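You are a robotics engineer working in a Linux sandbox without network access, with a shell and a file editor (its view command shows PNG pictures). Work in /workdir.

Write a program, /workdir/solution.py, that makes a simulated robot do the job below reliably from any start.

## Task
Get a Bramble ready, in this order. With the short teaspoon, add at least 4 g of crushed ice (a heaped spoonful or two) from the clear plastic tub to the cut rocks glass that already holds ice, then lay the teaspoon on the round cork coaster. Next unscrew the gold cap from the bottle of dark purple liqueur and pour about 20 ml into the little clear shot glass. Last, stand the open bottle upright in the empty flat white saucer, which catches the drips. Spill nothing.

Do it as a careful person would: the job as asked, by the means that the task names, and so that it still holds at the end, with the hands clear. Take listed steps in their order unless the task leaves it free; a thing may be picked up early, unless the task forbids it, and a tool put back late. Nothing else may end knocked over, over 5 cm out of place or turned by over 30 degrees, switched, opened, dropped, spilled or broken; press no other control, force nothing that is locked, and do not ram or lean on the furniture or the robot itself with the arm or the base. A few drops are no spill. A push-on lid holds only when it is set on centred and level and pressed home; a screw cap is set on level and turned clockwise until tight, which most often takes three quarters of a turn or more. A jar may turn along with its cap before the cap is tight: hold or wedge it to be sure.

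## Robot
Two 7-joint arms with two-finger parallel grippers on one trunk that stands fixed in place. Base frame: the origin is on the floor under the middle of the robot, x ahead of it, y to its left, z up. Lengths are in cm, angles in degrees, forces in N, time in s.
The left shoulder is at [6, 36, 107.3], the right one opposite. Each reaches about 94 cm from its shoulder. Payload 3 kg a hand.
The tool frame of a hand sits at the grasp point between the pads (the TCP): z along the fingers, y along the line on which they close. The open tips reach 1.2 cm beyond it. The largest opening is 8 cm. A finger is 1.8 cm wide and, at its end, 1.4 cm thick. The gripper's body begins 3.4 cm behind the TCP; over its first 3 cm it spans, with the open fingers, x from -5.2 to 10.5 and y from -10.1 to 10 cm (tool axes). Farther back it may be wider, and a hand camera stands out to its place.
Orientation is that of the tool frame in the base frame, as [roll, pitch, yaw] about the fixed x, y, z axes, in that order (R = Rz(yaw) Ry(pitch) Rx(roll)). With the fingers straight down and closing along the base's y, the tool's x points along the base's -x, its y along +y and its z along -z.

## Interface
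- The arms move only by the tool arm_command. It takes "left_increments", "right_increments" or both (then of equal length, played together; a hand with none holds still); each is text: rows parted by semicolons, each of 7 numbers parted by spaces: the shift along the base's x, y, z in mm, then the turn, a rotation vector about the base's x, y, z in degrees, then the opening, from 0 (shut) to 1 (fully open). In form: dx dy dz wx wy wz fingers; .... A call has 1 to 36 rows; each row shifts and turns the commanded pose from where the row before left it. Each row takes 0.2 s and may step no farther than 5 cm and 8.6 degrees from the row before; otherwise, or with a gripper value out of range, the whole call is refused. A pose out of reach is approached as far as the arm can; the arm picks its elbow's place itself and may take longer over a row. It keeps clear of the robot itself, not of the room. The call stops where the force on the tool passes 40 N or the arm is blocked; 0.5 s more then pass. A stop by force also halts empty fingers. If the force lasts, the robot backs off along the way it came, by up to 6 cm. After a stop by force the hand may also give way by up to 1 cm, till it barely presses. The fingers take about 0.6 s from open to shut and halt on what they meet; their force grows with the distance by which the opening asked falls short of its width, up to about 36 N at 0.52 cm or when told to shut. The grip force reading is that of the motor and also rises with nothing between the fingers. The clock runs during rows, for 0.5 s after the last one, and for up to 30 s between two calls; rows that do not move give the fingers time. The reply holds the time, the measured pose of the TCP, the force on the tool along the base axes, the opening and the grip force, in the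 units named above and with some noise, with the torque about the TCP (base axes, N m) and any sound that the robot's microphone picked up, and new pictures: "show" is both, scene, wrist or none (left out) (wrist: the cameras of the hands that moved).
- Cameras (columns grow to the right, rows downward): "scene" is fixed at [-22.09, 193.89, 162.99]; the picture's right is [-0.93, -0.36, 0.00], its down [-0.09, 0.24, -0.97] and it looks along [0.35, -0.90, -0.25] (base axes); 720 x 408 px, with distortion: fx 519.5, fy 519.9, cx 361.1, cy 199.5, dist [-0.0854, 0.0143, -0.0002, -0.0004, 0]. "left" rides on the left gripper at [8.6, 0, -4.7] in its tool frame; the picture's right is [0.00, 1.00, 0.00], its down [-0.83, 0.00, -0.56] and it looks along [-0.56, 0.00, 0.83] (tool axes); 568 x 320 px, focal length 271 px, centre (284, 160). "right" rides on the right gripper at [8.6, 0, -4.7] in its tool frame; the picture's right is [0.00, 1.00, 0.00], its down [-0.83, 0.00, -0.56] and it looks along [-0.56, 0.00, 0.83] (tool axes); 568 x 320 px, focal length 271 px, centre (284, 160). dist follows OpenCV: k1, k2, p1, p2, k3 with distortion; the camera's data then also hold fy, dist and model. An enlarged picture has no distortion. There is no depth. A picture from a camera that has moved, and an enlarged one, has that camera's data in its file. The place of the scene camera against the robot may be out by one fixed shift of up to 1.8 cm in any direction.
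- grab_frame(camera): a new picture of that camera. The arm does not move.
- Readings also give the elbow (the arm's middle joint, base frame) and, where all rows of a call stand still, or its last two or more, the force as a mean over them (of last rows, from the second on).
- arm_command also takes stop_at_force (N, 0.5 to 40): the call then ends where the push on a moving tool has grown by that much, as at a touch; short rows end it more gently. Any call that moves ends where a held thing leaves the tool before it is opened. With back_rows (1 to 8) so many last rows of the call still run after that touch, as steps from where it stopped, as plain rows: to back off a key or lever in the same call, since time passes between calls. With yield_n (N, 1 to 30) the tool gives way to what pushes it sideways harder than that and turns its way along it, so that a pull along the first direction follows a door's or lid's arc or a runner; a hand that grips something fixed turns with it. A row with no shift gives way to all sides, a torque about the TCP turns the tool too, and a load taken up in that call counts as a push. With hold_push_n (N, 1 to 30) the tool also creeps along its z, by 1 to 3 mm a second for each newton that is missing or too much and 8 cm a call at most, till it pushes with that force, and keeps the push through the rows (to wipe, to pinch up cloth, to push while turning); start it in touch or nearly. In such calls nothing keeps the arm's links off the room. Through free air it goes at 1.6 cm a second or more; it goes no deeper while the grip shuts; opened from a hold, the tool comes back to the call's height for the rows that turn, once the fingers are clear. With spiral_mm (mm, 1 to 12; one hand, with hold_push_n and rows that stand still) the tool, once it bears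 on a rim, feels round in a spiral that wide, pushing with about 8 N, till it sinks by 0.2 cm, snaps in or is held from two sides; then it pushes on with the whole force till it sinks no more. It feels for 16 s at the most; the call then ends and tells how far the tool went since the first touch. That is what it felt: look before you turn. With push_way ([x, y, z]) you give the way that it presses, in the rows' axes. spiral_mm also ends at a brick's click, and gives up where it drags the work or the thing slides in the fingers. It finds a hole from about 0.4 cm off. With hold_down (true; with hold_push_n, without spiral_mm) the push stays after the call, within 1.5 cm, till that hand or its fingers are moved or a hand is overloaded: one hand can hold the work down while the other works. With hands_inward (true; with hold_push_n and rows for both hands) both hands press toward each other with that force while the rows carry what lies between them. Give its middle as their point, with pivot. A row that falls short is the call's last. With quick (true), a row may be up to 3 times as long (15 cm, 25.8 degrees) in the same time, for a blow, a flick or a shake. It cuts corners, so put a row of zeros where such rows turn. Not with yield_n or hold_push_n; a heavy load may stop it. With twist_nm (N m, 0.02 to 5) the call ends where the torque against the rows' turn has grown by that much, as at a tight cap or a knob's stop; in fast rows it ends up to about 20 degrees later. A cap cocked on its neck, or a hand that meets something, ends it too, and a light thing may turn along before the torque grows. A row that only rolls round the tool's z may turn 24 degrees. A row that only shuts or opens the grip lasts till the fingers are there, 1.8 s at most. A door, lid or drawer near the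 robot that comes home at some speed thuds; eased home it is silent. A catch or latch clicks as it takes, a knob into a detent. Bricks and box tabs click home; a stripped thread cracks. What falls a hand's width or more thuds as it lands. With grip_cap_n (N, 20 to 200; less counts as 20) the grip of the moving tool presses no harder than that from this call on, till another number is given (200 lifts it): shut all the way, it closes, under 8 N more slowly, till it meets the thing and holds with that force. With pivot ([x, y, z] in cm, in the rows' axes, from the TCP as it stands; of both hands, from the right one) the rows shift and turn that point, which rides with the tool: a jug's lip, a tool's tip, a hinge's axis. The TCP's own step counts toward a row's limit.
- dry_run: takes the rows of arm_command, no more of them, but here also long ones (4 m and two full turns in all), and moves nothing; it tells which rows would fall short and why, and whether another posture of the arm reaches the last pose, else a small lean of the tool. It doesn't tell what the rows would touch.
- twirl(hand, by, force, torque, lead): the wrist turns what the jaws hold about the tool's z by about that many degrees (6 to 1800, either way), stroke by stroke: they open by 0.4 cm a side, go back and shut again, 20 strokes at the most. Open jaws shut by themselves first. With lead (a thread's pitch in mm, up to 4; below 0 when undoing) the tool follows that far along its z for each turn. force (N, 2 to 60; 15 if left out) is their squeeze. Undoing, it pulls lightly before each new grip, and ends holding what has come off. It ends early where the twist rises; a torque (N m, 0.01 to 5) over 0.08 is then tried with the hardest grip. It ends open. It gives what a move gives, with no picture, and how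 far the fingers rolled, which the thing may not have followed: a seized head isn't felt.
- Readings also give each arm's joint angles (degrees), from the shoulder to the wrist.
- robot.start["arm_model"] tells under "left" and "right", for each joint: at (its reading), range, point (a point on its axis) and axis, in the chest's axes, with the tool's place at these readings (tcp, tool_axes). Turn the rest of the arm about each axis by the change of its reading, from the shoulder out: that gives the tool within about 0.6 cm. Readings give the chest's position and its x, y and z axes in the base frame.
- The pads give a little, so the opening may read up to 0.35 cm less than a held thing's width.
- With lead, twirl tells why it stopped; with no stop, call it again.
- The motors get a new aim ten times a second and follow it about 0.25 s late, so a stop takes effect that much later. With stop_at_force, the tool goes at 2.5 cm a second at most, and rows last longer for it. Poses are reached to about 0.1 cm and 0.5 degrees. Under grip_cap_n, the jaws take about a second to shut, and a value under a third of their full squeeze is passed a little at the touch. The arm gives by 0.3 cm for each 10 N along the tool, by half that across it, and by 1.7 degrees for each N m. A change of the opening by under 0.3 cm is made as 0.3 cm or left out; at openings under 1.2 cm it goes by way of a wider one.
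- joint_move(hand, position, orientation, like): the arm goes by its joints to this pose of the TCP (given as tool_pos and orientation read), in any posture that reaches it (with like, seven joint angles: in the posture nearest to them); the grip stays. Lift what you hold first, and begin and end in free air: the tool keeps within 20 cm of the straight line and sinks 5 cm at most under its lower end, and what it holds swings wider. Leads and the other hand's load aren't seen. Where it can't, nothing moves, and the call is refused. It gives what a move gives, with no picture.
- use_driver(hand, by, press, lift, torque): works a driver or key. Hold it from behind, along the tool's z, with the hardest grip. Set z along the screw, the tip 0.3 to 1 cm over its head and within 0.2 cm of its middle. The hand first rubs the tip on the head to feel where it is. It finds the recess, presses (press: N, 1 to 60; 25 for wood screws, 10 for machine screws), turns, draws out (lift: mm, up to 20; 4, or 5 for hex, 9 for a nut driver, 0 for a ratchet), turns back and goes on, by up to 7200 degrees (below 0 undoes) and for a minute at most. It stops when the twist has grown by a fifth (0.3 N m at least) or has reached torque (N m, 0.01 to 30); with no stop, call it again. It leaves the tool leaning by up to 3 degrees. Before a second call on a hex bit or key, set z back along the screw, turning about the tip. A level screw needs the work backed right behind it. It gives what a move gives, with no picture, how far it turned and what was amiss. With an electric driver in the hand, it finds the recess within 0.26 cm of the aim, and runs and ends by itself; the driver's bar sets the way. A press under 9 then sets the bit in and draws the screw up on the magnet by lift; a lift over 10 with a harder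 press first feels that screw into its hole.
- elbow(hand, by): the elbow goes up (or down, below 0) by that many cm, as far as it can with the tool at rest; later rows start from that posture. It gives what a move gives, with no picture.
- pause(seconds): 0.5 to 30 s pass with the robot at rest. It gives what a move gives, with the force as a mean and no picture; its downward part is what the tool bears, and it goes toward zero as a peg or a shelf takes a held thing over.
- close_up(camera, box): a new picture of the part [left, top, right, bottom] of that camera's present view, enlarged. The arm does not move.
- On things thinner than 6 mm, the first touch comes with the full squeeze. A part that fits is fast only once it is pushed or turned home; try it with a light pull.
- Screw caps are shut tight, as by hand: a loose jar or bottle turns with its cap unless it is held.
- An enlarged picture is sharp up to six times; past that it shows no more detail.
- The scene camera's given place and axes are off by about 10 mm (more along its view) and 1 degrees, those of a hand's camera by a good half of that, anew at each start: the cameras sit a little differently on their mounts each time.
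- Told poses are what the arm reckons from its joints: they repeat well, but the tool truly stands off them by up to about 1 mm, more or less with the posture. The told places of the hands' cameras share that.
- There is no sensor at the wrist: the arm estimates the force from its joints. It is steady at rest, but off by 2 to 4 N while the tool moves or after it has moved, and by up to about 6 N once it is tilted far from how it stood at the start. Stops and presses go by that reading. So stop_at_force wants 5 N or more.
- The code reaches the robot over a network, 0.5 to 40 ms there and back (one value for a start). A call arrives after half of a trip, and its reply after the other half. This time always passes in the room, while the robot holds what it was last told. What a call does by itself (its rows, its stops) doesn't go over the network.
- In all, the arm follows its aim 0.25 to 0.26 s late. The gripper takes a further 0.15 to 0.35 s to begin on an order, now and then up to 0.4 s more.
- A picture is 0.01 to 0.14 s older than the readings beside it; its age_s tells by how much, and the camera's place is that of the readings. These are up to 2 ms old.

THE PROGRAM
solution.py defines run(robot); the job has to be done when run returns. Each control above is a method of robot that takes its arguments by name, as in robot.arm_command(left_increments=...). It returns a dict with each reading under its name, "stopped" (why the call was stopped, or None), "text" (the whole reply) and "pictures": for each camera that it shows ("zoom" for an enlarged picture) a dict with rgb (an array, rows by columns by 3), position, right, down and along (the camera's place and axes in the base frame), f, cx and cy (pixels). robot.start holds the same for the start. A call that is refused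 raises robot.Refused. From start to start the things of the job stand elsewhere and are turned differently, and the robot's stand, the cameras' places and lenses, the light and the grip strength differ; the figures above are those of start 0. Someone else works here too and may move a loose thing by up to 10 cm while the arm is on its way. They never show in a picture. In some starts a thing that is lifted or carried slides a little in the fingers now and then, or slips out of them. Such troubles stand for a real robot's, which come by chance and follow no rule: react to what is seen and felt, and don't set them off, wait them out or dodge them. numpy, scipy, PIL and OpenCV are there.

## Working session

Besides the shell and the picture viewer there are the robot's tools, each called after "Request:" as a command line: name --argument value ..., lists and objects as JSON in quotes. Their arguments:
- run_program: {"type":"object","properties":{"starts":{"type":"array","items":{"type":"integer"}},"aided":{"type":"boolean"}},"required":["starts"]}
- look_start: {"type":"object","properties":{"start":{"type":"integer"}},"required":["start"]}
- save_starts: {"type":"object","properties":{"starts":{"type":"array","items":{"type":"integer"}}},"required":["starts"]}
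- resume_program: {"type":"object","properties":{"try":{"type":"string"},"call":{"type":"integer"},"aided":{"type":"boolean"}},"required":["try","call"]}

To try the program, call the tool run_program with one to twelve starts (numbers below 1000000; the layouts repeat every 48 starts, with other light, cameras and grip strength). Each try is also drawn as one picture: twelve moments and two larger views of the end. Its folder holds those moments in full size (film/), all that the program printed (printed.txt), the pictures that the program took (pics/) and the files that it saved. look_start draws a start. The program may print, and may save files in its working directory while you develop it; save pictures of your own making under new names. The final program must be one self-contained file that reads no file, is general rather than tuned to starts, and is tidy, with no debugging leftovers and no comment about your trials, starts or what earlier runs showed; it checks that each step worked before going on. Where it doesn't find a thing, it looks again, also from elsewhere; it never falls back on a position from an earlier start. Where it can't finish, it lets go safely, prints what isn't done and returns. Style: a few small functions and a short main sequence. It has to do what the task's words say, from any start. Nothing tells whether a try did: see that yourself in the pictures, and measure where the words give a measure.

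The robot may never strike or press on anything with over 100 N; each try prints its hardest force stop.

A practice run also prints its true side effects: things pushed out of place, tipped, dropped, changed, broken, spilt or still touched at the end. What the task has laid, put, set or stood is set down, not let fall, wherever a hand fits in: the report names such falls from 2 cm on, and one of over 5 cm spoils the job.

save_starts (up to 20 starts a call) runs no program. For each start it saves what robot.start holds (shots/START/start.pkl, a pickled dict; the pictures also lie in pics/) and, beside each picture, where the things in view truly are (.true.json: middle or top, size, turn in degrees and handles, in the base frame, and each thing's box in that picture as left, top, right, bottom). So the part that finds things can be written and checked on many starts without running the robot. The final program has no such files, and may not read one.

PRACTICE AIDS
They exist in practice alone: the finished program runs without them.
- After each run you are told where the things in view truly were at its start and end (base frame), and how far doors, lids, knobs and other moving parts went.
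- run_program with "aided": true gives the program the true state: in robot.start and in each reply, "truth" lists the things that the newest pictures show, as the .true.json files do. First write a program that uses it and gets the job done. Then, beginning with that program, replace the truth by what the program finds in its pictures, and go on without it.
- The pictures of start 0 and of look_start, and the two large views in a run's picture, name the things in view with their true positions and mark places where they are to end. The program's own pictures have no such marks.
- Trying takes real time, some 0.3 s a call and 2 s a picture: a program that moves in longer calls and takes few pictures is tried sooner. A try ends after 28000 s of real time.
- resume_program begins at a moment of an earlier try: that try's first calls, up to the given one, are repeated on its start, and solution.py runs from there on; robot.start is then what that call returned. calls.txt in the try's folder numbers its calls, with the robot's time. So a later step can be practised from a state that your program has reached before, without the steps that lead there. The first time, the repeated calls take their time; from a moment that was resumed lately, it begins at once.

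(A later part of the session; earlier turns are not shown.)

View /workdir/v/a.png

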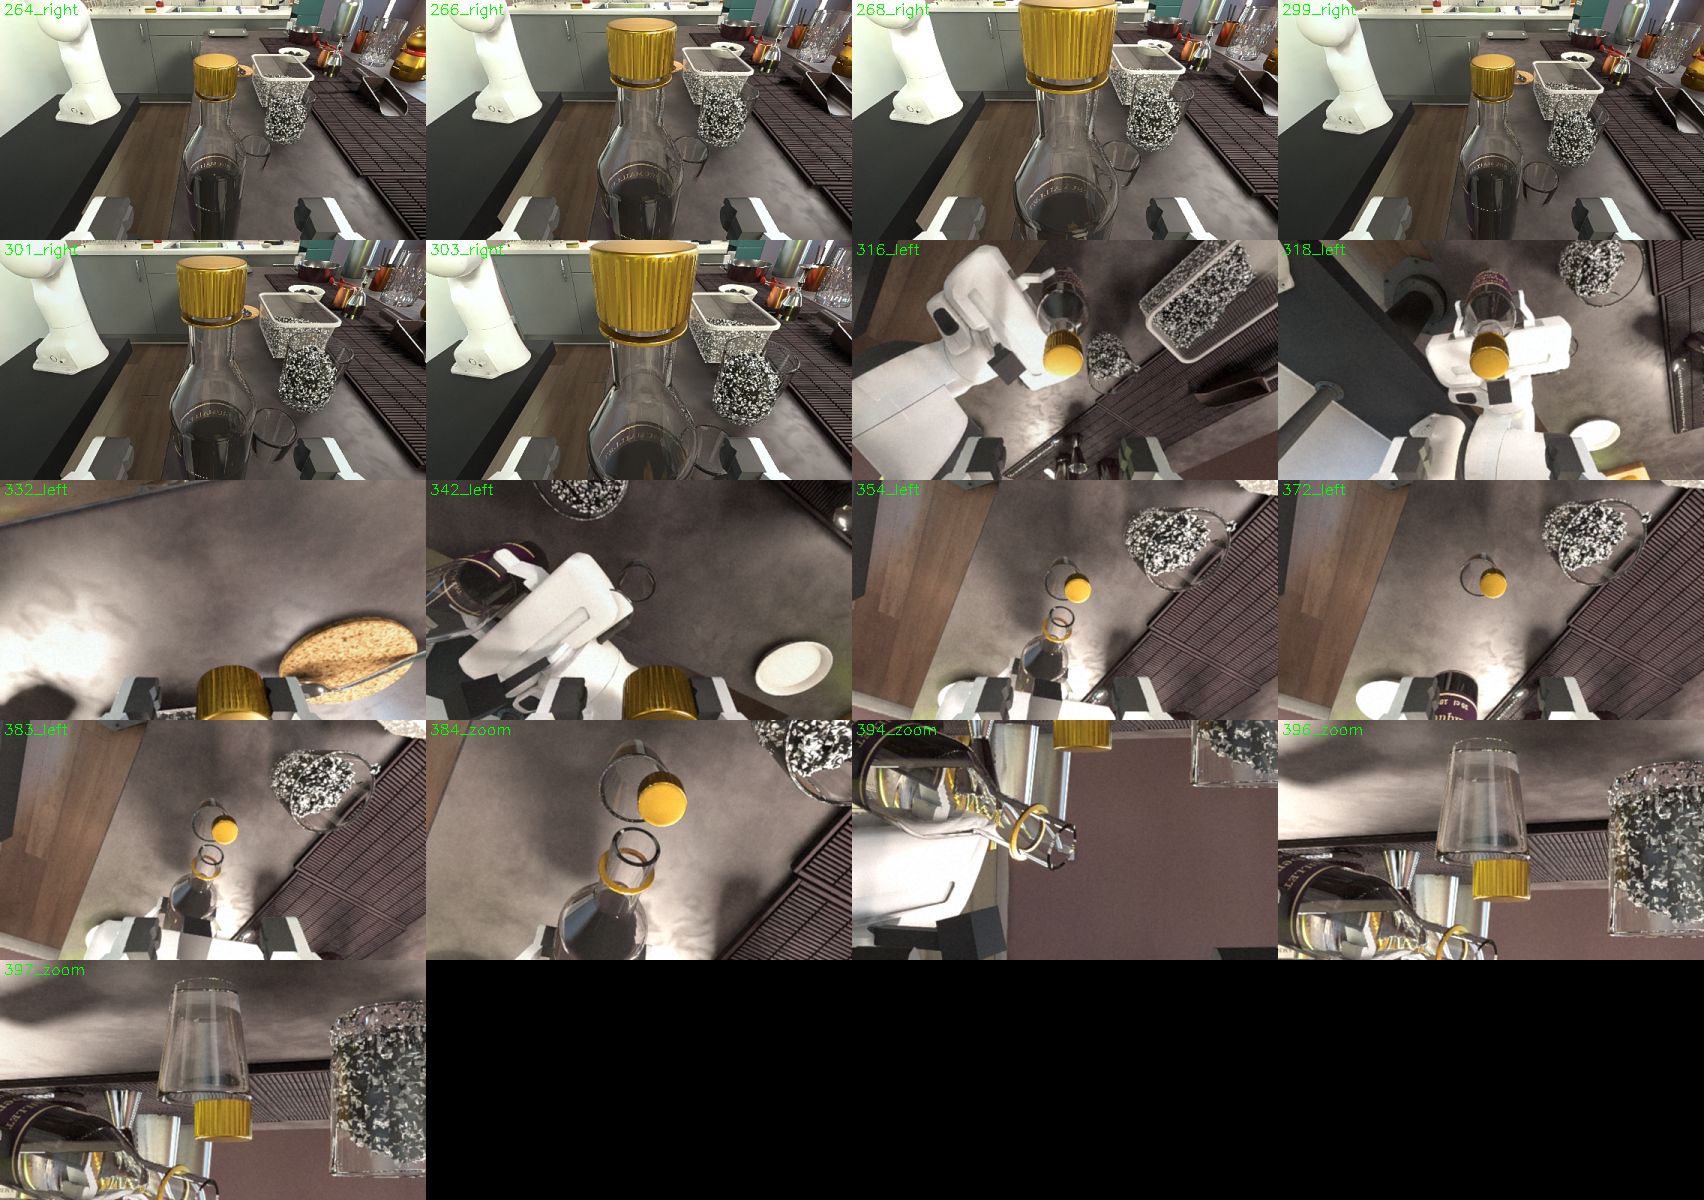

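```bash
cd /workdir && cat dev/p3_job.py
```

```text
# ---------------------------------------------------------------- picking and placing

def unmoved(before, after):
    return apart(before, after) < 1.2 and swing(before[2], after[2]) < 6


def approach(arm, name, ways_to, skip=(), looks=1, gently=False):
    """Follow the best path to a thing through its first poses and look from each, as it may be moved.

    ways_to gives the paths to a place, and their dislike.
    Returns the path's index and the path, fitted to where the thing is now.
    """
    confirmed = False
    for _ in range(5):
        expected = arm.bar.places[name]
        index = (arm.glide if gently else arm.reach)(*ways_to(expected), skip)
        path = ways_to(expected)[0][index]
        for stage in range(looks):
            if stage:
                arm.follow([path[stage]], pace=2.0)
            seen, place = sight(snapshot(arm), name), arm.bar.places[name]
            if not ((seen or confirmed) and unmoved(expected, place)):
                break
            path = ways_to(place)[0][index]
        else:
            return index, path
        if stage:
            arm.follow(path[stage - 1::-1], pace=2.0)
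        confirmed = not seen and apart(find(arm.bar, name), expected) < 1.2
        if not seen and not arm.other.held:
            arm.other.park()
    raise Setback(f"the {name} does not stay in one place")


def close_on(arm, name, widths):
    arm.grip(0.0)
    if not widths[0] < arm.read("width") < widths[1]:
        arm.grip(min(1.0, widths[1] / 8 + 0.2))
        raise Setback(f"the fingers missed the {name}")


def touch_down(arm, pose):
    """Lower the tool to about this pose, feeling for the touch."""
    arm.follow([raised(pose, 1.5)], pace=2.0, stop_at_force=15)
    for force in (5, 8, 12):
        rows = int((arm.pose[0][2] - pose[0][2] + 0.7) / 0.12) + 1
        if not arm.play([(0, 0, -1.2, 0, 0, 0)] * rows, stop_at_force=force) or arm.pose[0][2] < pose[0][2] + 0.35:
            break
    if arm.pose[0][2] > pose[0][2] + 1.0:
        raise Setback(f"something is in the way of the {arm.name} hand")


def set_down(arm, pose, opening):
    """Lower the load till it touches, let go, and draw back slowly, as a light thing may cling to a pad."""
    arm.check_grip()
    touch_down(arm, pose)
    arm.forget_load()
    arm.grip(opening)
    arm.follow([raised(arm.pose, 1.8)], pace=0.15)


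# ---------------------------------------------------------------- the ice

ENOUGH_SPOONFULS = 1.3
HANDLE_END, HANDLE_FLAT = -5.3, 0.3

# Holds on the teaspoon: how far from its middle toward the bowl the fingers press and then close,
# their turn and lean, and a cost.
WORKING_HOLDS = [(HANDLE_END, along, 0, lean, abs(along + 2.3) / 3 + abs(lean - 36) / 40)
                 for along in (-2.3, -1.5, -3.2) for lean in (36, 25)]
SHIFTING_HOLDS = [(press, along, turn, lean, 8 + 2 * (press == along) + abs(lean - 15) / 100)
                  for along in (1.0, -2.3, -3.8) for press in (HANDLE_END, along)
                  for turn in (0, 180) for lean in (-10, 0, 15, 30, 40)]

# A stroke through the ice: the bowl's advance, its height over the ice and its pitch.
STROKE = [(-3.5, 1.1, 40), (-1.5, -1.6, 40), (0, -2.4, 33), (0.6, -1.8, 25), (0.6, 0.6, 20)]
SHALLOWEST_ICE = 4.4

# For emptying the spoon: its advance and height from the middle of the rocks glass's foot, and its share of the pitch.
TIPPING = [(-0.9, 13.5, 0), (-1.0, 11.9, 0.35), (-0.6, 11.7, 1)]


def way_to_spoon(place, hold):
    """The path for a hold: two poses above the teaspoon, the press on it, and the grasp."""
    press, along, turn, lean, _ = hold
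    middle, axes = over(place, 1.4 + abs(lean) / 130), tool_axes(place[2] + turn, lean)
    grasp = middle + along * toward(place[2]), axes
    pressing = middle + press * toward(place[2]) + (press - HANDLE_END) / 10 * UP, axes
    return [raised(grasp, 13), raised(grasp, 5), pressing, grasp]


def hold_costs(arm, places, holds):
    """For each place of the teaspoon, how awkward the easiest of these holds would be."""
    poses = [pose for place, hold in product(places, holds) for pose in way_to_spoon(place, hold)[2:]]
    strains = arm.least_strain(poses, ["teaspoon"]).reshape(len(places), len(holds), 2)
    return (strains.sum(2) + [hold[-1] for hold in holds]).min(1)


def spoon_room(bar, place):
    """How far the teaspoon would be at this place from other things, and from the counter's edge."""
    balls = np.array([(*(over(place) + along * toward(place[2])), 1.5) for along in range(-7, 8, 2)])
    from_edge = min(bar.along_and_depth(end)[1] - 1 for end in balls[[0, -1]])
    return min(gaps(balls, bar.blocks(["teaspoon"])).min(), from_edge)


def bowl_at(arm, point, heading, pitch, aslant=0):
    """The tool's pose that has the teaspoon's bowl at the point, and tipped forward or so much aslant."""
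    return arm.carrying(point, spin(UP, heading) @ spin(toward(90 + aslant), pitch), BOWL)


def spoon_landing(arm, place, height, pitch):
    """The tool's pose that brings the teaspoon to rest at a place, on its bowl first if it is pitched."""
    return bowl_at(arm, over(place, height) + spin(UP, place[2]) @ BOWL, place[2], pitch)


def put_spoon_aside(arm):
    """Lay the teaspoon nearby, where there is room to take its handle for scooping."""
    bar, here = arm.bar, arm.load_place
    places = [(*spot[:2], here[2] + turn) for spot in bar.free_spots(here, 30, 2.5) for turn in range(0, 360, 20)]
    places = [place for place in places if spoon_room(bar, place) > 2]
    detours = [apart(place, here) / 30 + swing(place[2], here[2]) / 400 for place in places]
    dislike = np.add.outer(hold_costs(arm, places, WORKING_HOLDS[:1]) + detours, (0, 2)).ravel()
    poses = [spoon_landing(arm, place, 0, pitch) for place, pitch in product(places, (0, 18))]
    set_down(arm, poses[arm.reach([[raised(pose, 12), pose] for pose in poses], dislike)], 0.35)
    arm.rise()


def drag_spoon(arm):
    """Draw the teaspoon along the counter under the fingertips, to where it lies more in the open."""
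    bar, here = arm.bar, np.array(arm.bar.places["teaspoon"])
    shifts = np.array([distance * toward(way) for distance, way in product((2, 4, 6, 9, 12), range(0, 360, 20))])
    room = np.array([(spoon_room(bar, here + shift / 2), spoon_room(bar, here + shift)) for shift in shifts])
    costs = hold_costs(arm, here + shifts, WORKING_HOLDS[:1] + SHIFTING_HOLDS[2::5]) + np.hypot(*shifts.T[:2]) / 10
    costs = np.where(room.min(1) > -1, costs + 8 * np.maximum(0, (0.3, 1.5) - room).sum(1), np.inf)
    presses = [(along, along, turn, lean, along > 0)
               for along, turn, lean in product((HANDLE_END, BOWL[0]), range(0, 360, 30), (36, 20, 0, -20))]
    options = list(product(np.argsort(costs)[:8], presses))

    def drags(place):
        ways = [(way_to_spoon(place, hold), shifts[best]) for best, hold in options]
        return ([[*way[:3], (way[2][0] + shift, way[2][1])] for way, shift in ways],
                [costs[best] + hold[-1] for best, hold in options])

    arm.grip(0.0)
    index, path = approach(arm, "teaspoon", drags, skip=["teaspoon"], looks=2)
    touch_down(arm, path[2])
    (position, axes), shift = raised(arm.pose, -0.2), shifts[options[index][0]]
    arm.follow([(position, axes), (position + shift, axes)], pace=0.5, stop_at_force=25)
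    arm.follow([raised(arm.pose, 13)], pace=2.0)
    bar.places["teaspoon"] = tuple(bar.places["teaspoon"] + shift)
    find(bar, "teaspoon", arm)


def press_level(arm, path):
    """Press on the teaspoon's handle: a spoon that lies rolled would turn on edge between the pads."""
    place = arm.bar.places["teaspoon"]
    arm.grip(0.0)
    touch_down(arm, path[2])
    arm.follow([raised(arm.pose, 1.5), path[1]], pace=2.0)
    arm.grip(0.35)
    if not (sight(snapshot(arm), "teaspoon") and unmoved(place, arm.bar.places["teaspoon"])):
        raise Setback("the teaspoon has been moved")


def take_spoon(arm):
    """Take the teaspoon by its handle; where the hand has no room for that, first move it elsewhere."""
    holds = WORKING_HOLDS + SHIFTING_HOLDS

    def grasps(place):
        return [way_to_spoon(place, hold) for hold in holds], [hold[-1] for hold in holds]

    for _ in range(4):
        arm.grip(0.35)
        try:
            index, path = approach(arm, "teaspoon", grasps, skip=["teaspoon"], looks=2)
        except NoWay:
            drag_spoon(arm)
            continue
        press_level(arm, path)
        place = arm.bar.places["teaspoon"]
        above, *_, grasp = way_to_spoon(place, holds[index])
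        with suppress(Setback):
            arm.follow([grasp], pace=0.5, stop_at_force=10)
        close_on(arm, "teaspoon", (0.1, 1.3))
        arm.note_load("teaspoon", over(place), spin(UP, place[2]))
        arm.follow([above], pace=2.0)
        if index < len(WORKING_HOLDS):
            return
        put_spoon_aside(arm)
    raise Setback("there is no room to take the teaspoon's handle")


def check_spoon(arm):
    """Hold the empty teaspoon over the bare counter, to see how it sits in the fingers now."""
    arm.check_grip()
    if arm.read("width") < HANDLE_FLAT:
        raise Setback("the teaspoon has turned on edge")
    position, axes = arm.load_pose
    here = position + axes @ BOWL
    options = list(product(arm.bar.free_spots(here, 25, 6), (0, -40, 40)))
    with suppress(Setback):
        arm.glide([[bowl_at(arm, over(spot, 13.5), bearing(axes[:, 0]) + turn, 0)] for spot, turn in options],
                  [apart(spot, here) / 20 + abs(turn) / 100 for spot, turn in options], pace=4.0)
    refit(arm, [snapshot(arm)], "empty bowl", (1, 0, 0.15), (3.0, 30))


def scoop(arm, sites):
    """Fill the spoon at the best of the sites: points on the ice, in the tub's own axes. Returns that site."""
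    options = list(product([site for site in sites if site[2] > SHALLOWEST_ICE - 1], (0, 180), (0, -20, 20), (0, 8)))

    def strokes(tub):
        paths = []
        for site, way, slant, steeper in options:
            point = over(tub) + spin(UP, tub[2]) @ np.maximum(site, (-9, -9, SHALLOWEST_ICE))
            ahead = toward(tub[2] + way + slant)
            stations = ([(over(point - 3.5 * ahead, 18), 10), (over(point - 3.5 * ahead, 13), 40)]
                        + [(point + advance * ahead + up * UP, pitch + steeper) for advance, up, pitch in STROKE]
                        + [(over(point + 0.6 * ahead, 11), 20), (over(point + 0.6 * ahead, 13), 0)])
            paths.append([bowl_at(arm, station, bearing(ahead), pitch) for station, pitch in stations])
        return paths, [-site[2] / 2 + abs(slant) / 100 + steeper / 10 for site, _, slant, steeper in options]

    index, path = approach(arm, "tub", strokes, looks=2)
    arm.follow(path[2:3], pace=2.0, stop_at_force=15)
    with suppress(Setback):
        arm.follow(path[3:-2], pace=0.5, stop_at_force=15)
    arm.check_grip()
    arm.follow(path[-2:], pace=1.0)
    return options[index][0]


def tip_into_glass(arm):
    """Empty the spoon into the rocks glass; returns how many spoonfuls went in."""
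    turns = list(product(range(-240, 241, 30), range(-60, 61, 20), (0, -35, 35), (0, 12)))
    position, axes = arm.load_pose

    def tips(glass):
        halfway, heading = over((position + axes @ BOWL + over(glass)) / 2, 13.5), bearing(axes[:, 0])
        paths = [[bowl_at(arm, halfway, heading + before / 2, 0)] for before, *_ in turns]
        for (path, (before, during, aslant, flatter)), (advance, height, share) in product(zip(paths, turns), TIPPING):
            way = heading + before + during * share
            point = over(glass, height) + advance * toward(way + aslant)
            path.append(bowl_at(arm, point, way, share * (85 - flatter), aslant))
        return paths, np.abs(turns) @ (1 / 900, 1 / 900, 1 / 60, 1 / 50)

    _, path = approach(arm, "rocks glass", tips, gently=True)
    load = spoonfuls(arm)
    arm.follow(path[1:], pace=1.5)
    arm.act("pause", seconds=0.7)
    arm.follow(path[2:0:-1])
    return max(0.0, load - spoonfuls(arm))


def add_ice(bar):
    arm = bar.arm_for("teaspoon", bar.places["tub"])
    if not arm.held:
        arm.other.park()
        bar.ice_sites = ice_sites(arm)
        take_spoon(arm)
    for _ in range(3):
        check_spoon(arm)
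        taken = scoop(arm, bar.ice_sites)
        bar.ice_sites = [site - UP * (apart(site, taken) < 2.5) for site in bar.ice_sites]
        bar.spoonfuls += tip_into_glass(arm)
        if bar.spoonfuls > ENOUGH_SPOONFULS:
            return
    raise Setback("the spoon brings up too little ice")


def lay_spoon(bar):
    arm = bar.arm_for("teaspoon", bar.places["tub"])
    if not arm.held:
        take_spoon(arm)
    check_spoon(arm)
    options = list(product(range(0, 360, 20), (0, 9, 18)))

    def landings(coaster):
        poses = [spoon_landing(arm, (*(over(coaster) - 0.6 * toward(heading))[:2], heading), 0.5, pitch)
                 for heading, pitch in options]
        return [[raised(pose, 13), raised(pose, 4), pose] for pose in poses], [pitch / 9 for _, pitch in options]

    _, (above, _, landing) = approach(arm, "coaster", landings, skip=["coaster"], looks=2)
    set_down(arm, landing, 0.35)
    arm.follow([above])
    if apart(find(bar, "teaspoon", arm), find(bar, "coaster", arm)) > 2.5:
        raise Setback("the teaspoon is not on the coaster")
    arm.park()


# ---------------------------------------------------------------- the liqueur

MEASURE = 20.0
BEFORE_ROBOT = over((51, 0))
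LIP = np.array([0.0, 0.0, 22.3])
CARRY_HEIGHT = 11.5
STEEPEST_TILT = 100.0


def take_bottle(bar):
    """Take the bottle round its body from the side, unless it is held already; returns the arm that holds it."""
    arm = bar.arm_for("bottle", np.add(bar.places.get("bottle", 0), bar.places["saucer"]) / 2)
    options = list(product(range(0, 360, 15), (9.3, 10.5)))

    def grasps(place):
        return ([[(over(place, height + up) - back * toward(heading), tool_axes(heading, 88))
                  for back, up in ((9.3, 9), (5.3, 6), (2.8, 5), (0.3, 0))] for heading, height in options],
                [(height - 9.3) / 4 for _, height in options])

    if not arm.held:
        arm.other.park()
        arm.grip(1.0)
        index, path = approach(arm, "bottle", grasps, skip=["bottle"], looks=3)
        arm.follow(path[-1:], pace=0.7, stop_at_force=12)
        close_on(arm, "bottle", (5.4, 6.3))
        arm.note_load("bottle", over(bar.places["bottle"]), spin(UP, options[index][0]))
    return arm


def upright(arm, point, heading):
    return arm.carrying(point, spin(UP, heading))


def carry_bottle(arm, spots, dislike, skip=()):
    """Carry the bottle upright to above the easiest of these spots; returns the tool's pose down there."""
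    here, paths, costs = arm.load_place, [], []
    ways = product(zip(spots, dislike), (4.5, 8, CARRY_HEIGHT), range(-160, 161, 20), (0, 0.6))
    for (spot, cost), height, turn, early in ways:
        paths.append([upright(arm, over(here, height), here[2] + early * turn),
                      upright(arm, over(spot, height), here[2] + turn), upright(arm, over(spot, 0.5), here[2] + turn)])
        costs.append(cost + height / 30 + abs(turn) / 400 + early / 3)
    return raised(paths[arm.glide(paths, costs, skip)][2], -0.5)


def carry_bottle_aside(arm, near):
    spots = sorted(arm.bar.free_spots(near, 40, 5), key=lambda spot: apart(spot, near))[:75:3]
    return carry_bottle(arm, spots, np.linspace(0, 1.5, len(spots)))


def lower_bottle(arm, landing):
    """Lower the bottle until it stands; returns how far it has slid down in the fingers."""
    arm.check_grip()
    with suppress(Setback):
        touch_down(arm, landing)
    return arm.pose[0][2] - landing[0][2]


def release_bottle(arm):
    arm.forget_load()
    arm.grip(1.0)
    position, axes = arm.pose
    ahead = toward(bearing(axes[:, 2]))
    with suppress(Setback):
        arm.follow([(position - back * ahead + up * UP, axes) for back, up in ((2.5, 2), (6, 4), (9, 9))], pace=1.5)


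def put_bottle_aside(arm, near):
    lower_bottle(arm, carry_bottle_aside(arm, near))
    release_bottle(arm)


def reach_for_cap(helper):
    """Look at the bottle's top from two sides and bring the open fingers round the cap; returns False if it is off."""
    holder = helper.other
    options = list(product(range(0, 360, 30), (-70, 70)))

    def descents(cap):
        return [[(cap + up * UP, tool_axes(heading + share * turn, 0)) for up, share in ((10, 1), (10, 0), (1.5, 0))]
                for heading, turn in options]

    expected = holder.load_pose[0] + 20.6 * holder.load_pose[1][:, 2]
    helper.grip(0.7)
    index = helper.reach(descents(expected), others=holder.balls()[0, :-len(LOAD_BALLS["bottle"])])
    pictures = [snapshot(helper)]
    helper.follow(descents(expected)[index][1:2])
    pictures.append(snapshot(helper))
    cap, score = shifted(pictures, "cap", expected, np.eye(3), (1.6, 1.6, 2), 0.2)
    if shifted(pictures, "neck", holder.load_pose[0], np.eye(3), (1.6, 1.6, 1.2), 0.2)[1] > max(score - 0.08, 0.58):
        return False
    if score < CLEARLY:
        raise Setback("the cap is not to be seen")
    holder.note_load("bottle", holder.load_pose[0] + cap - expected, holder.load_pose[1])
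    helper.follow(descents(cap)[index][1:2])
    helper.follow(descents(cap)[index][2:], pace=0.5, stop_at_force=10)
    return True


def unscrew(arm):
    with suppress(Setback):
        for _ in range(3):
            arm.act("twirl", hand=arm.name, by=-720, force=30, torque=1.5, lead=-3)
            if 2.5 < arm.read("width") < 3.25:
                arm.opening = 0.0
                arm.follow([raised(arm.pose, 4)], pace=0.6, stop_at_force=12)
                arm.note_load("cap", arm.pose[0] - 1.5 * UP, spin(UP, bearing(arm.pose[1][:, 0])))
                return
    arm.grip(0.7)
    raise Setback("the cap does not come off")


def uncap(bar):
    """One hand holds the bottle just clear of the counter, and the other unscrews the cap."""
    holder = take_bottle(bar)
    helper, here = holder.other, holder.load_place
    spots = [spot for spot in bar.free_spots(here, 60, 5) if apart(spot, helper.shoulder) < 69]
    spots = spots[::len(spots) // 25 + 1]
    dislike = [apart(spot, here) / 40 + max(0, apart(spot, helper.shoulder) - 63) / 5 for spot in spots]
    if lower_bottle(holder, carry_bottle(holder, [*spots, BEFORE_ROBOT], [*dislike, 5])) > 0.9:
        release_bottle(holder)
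        raise Setback("the bottle has slid in the fingers")
    holder.follow([raised(holder.pose, 0.7)], pace=1.5)
    if reach_for_cap(helper):
        unscrew(helper)
        helper.check_grip()


def put_cap_aside(arm):
    """Put the cap down nearby and well in from the counter's edge, without lifting it higher if that can be done."""
    bar, here = arm.bar, arm.pose[0]
    spots = [spot for spot in bar.free_spots(here, 45, 4) if apart(spot, bar.places["shot glass"]) > 12]
    options = list(product(spots, ((180, 0), (120, 0), (240, 0), (60, 0), (300, 0), (0, 20))))
    poses = [(over(spot, 1.5 + lean / 40), tool_axes(bearing(spot - arm.shoulder) + turn, lean))
             for spot, (turn, lean) in options]
    dislike = [(apart(spot, arm.shoulder) + 3 * apart(spot, here) + lean) / 60 + 8 / bar.along_and_depth(spot)[1]
               for spot, (_, lean) in options]
    try:
        index = arm.glide([[raised(pose, here[2] - pose[0][2]), raised(pose, 3), pose] for pose in poses], dislike)
    except NoWay:
        index = arm.reach([[raised(pose, 12), pose] for pose in poses], dislike)
    set_down(arm, poses[index], 0.6)
    arm.follow([raised(arm.pose, 3)], pace=1.0)
    find(bar, "cap", arm, looks=1)


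def put_cap_away(bar):
    for arm in bar.arms:
        if arm.held == "cap":
            try:
                put_cap_aside(arm)
            except NoWay:
                arm.park()
                if arm.other.held:
                    carry_bottle_aside(arm.other, bar.places["saucer"])
                raise
            arm.park()


def pouring_pose(arm, glass, way, tilt, lift=0.0):
    """The tool's pose for a way to pour: the neck's heading, the hand's turn from it, and spare height."""
    heading, turn, spare = way
    sine, cosine = np.sin(np.radians(tilt)), np.cos(np.radians(tilt))
    height = max(8.4, 2.4 + 22.3 * cosine + 3 * sine) + spare + lift
    lip = over(glass, height) - toward(heading) * (0.3 + max(0, 60 - tilt) / 5)
    return arm.carrying(lip, spin(toward(heading + 90), tilt) @ spin(UP, heading + turn), LIP)


def plan_pour(holder, glass):
    """A way to pour for which the other hand's camera can see the glass: the way, its path and that view."""
    watcher, centre, here = holder.other, over(glass, 3.5), holder.load_place
    ways = list(product(range(0, 360, 15), range(-45, 46, 15), (0, 1.5)))
    tilts = (0, 9), (30, 5), (60, 1), (75, 0), (STEEPEST_TILT, 0)
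    paths = [[upright(holder, over(here, CARRY_HEIGHT), here[2])]
             + [pouring_pose(holder, glass, way, tilt, lift) for tilt, lift in tilts] for way in ways]
    across = bearing(watcher.shoulder - holder.shoulder)
    dislike = np.array([abs(turn) / 100 + lift / 4 + swing(heading, across) / 250 for heading, turn, lift in ways])
    for plan in holder.straight_way(paths, dislike):
        heading, others = ways[plan[0]][0], holder.balls(plan[1][-3:]).reshape(-1, 4)
        views = [view for view in product((22, 30, 42), range(0, 360, 15), (15, 25, 35)) if swing(view[1], heading) > 50
                 and clear_sight(watcher, view_pose(centre, *view), centre, "shot glass", others[:len(FOREARM)])]
        awkward = [abs(swing(way, heading) - 100) / 100 + distance / 60 + down / 60 for distance, way, down in views]
        look = watcher.plan([[view_pose(centre, *view)] for view in views], awkward, others=others)
        if look:
            return ways[plan[0]], paths[plan[0]], view_pose(centre, *views[look[0]])
    raise Setback("there is no room to pour")


def trickle(holder, watcher, glass, way, tilt):
    """Tilt the bottle on little by little while the level rises, and tilt it back at the measure."""
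    bar, first = holder.bar, close_up(watcher, over(glass, 5), 6.5)
    seen, fit = locate([first], "shot glass", glass, (0.9, 0.9))
    brightness, settled, limit = wall_brightness(first, seen), True, STEEPEST_TILT
    background = 0 if bar.depth_poured else brightness
    while tilt < limit:
        picture, before = close_up(watcher, over(glass, 5), 6.5), millilitres(bar.depth_poured)
        if limit == STEEPEST_TILT and locate([picture], "shot glass", seen, (0.6, 0.6))[1] < 0.6 * fit:
            raise Setback("the shot glass has been moved")
        wall = wall_brightness(picture, seen)
        depth = liquid_depth(background - wall) or bar.depth_poured
        bar.depth_poured = depth if settled else min(depth, bar.depth_poured + 0.8)
        volume, darkened = millilitres(bar.depth_poured), np.mean(brightness - wall > 0.35)
        if settled and volume > MEASURE - 3:
            return
        if darkened > 0.1:
            limit = min(limit, tilt + 2.5)
        gain, lacking = volume - before, MEASURE - volume
        settled, flowing = lacking < max(2, 0.6 * gain), gain > min(1.5, lacking / 4)
        step = -5 if settled else 0 if flowing else 0.2 if darkened > 0.003 else 0.5
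        now, then = (pouring_pose(holder, glass, way, angle) for angle in (tilt, tilt + step))
        if holder.play(holder.legs([then], now)):
            raise Setback("the bottle has met something")
        if settled:
            holder.act("pause", seconds=1.0)
        tilt += step
    raise Setback("the level in the shot glass does not rise")


def pour(bar):
    holder = take_bottle(bar)
    with suppress(Setback):
        find(bar, "shot glass", looks=1)
    watcher, glass = holder.other, bar.places["shot glass"]
    watcher.park()
    way, path, view = plan_pour(holder, glass)
    holder.follow(path[:4] + [pouring_pose(holder, glass, way, 70)], pace=2.0)
    try:
        if apart(find(bar, "shot glass"), glass) > 1.2:
            raise Setback("the shot glass is not under the bottle")
        glass, lip = bar.places["shot glass"], holder.load_pose[0] + holder.load_pose[1] @ LIP
        pictures = [close_up(watcher, lip, 6)]
        watcher.park()
        watcher.reach([[view]])
        pictures.append(close_up(watcher, lip, 6))
        refit(holder, [picture for picture in pictures if picture], "neck", UP, (3.5, 10))
        holder.follow([pouring_pose(holder, glass, way, 74)], pace=1.0)
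        trickle(holder, watcher, glass, way, 74)
    finally:
        holder.follow([pouring_pose(holder, glass, way, 70)], pace=2.0)
        watcher.park()
        holder.follow(path[3:0:-1], pace=2.0)


def stand_bottle(bar):
    holder = take_bottle(bar)
    expected = bar.places["saucer"]
    position, axes = carry_bottle(holder, [expected], [0], skip=["saucer"])
    moved = over(find(bar, "saucer")) - over(expected)
    if np.linalg.norm(moved) > 1.5:
        raise Setback("the saucer has been moved")
    lower_bottle(holder, (position + moved + 0.6 * UP, axes))
    release_bottle(holder)
    if apart(find(bar, "bottle", holder), find(bar, "saucer", holder.other)) > 2.5:
        raise Setback("the bottle is not in the saucer")
    for arm in bar.arms:
        arm.park()


# ---------------------------------------------------------------- the job

STEPS = {
    "looking the counter over": survey,
    "adding the ice": add_ice,
    "laying the teaspoon on the coaster": lay_spoon,
    "unscrewing the cap": uncap,
    "putting the cap down": put_cap_away,
    "pouring the liqueur": pour,
    "standing the bottle in the saucer": stand_bottle,
}


def recover(bar, thoroughly):
    """After a setback: clear the empty hands away, look for what has slipped out, and start afresh with an empty spoon.

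    If thoroughly, look for everything, and start afresh with the bottle too.
    """
    lost = [arm.held for arm in bar.arms if arm.lost_load]
    for arm in bar.arms:
        if arm.held in lost:
            arm.forget_load()
            arm.grip(min(1.0, arm.read("width") / 8 + 0.35))
        if not arm.held:
            arm.park()
    for name in list(bar.places) if thoroughly else lost:
        with suppress(Setback):
            find(bar, name)
    for arm in bar.arms:
        if arm.held == "teaspoon" and (arm.read("width") < HANDLE_FLAT or spoonfuls(arm) < 0.8):
            put_spoon_aside(arm)
        if arm.held == "bottle" and thoroughly:
            put_bottle_aside(arm, BEFORE_ROBOT)
        if not arm.held:
            arm.park()


def persist(bar, step):
    """Try a step a few times, in ever more varied ways; returns whether it was done."""
    for attempt in range(9):
        bar.variety = 0.25 * max(0, attempt - 1)
        try:
            if attempt:
                recover(bar, thoroughly=attempt % 3 == 0)
            step(bar)
            return True
        except (Setback, bar.robot.Refused) as setback:
            print(f"Setback: {setback}.")
    return False


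def let_go(bar):
    """Put down whatever the hands hold, and clear them away."""
    for arm in sorted(bar.arms, key=lambda arm: arm.held == "bottle"):
        with suppress(Setback, bar.robot.Refused):
            if arm.held == "bottle":
                put_bottle_aside(arm, arm.load_place)
            elif arm.held:
                (put_cap_aside if arm.held == "cap" else put_spoon_aside)(arm)
            arm.park()


def run(robot):
    bar = Bar(robot)
    for done, step in enumerate(STEPS.values()):
        if not persist(bar, step):
            let_go(bar)
            print("Not done:", ", ".join(list(STEPS)[done:]) + ".")
            return
    print(f"Done: the ice is in, and {millilitres(bar.depth_poured):.0f} ml are poured.")
```

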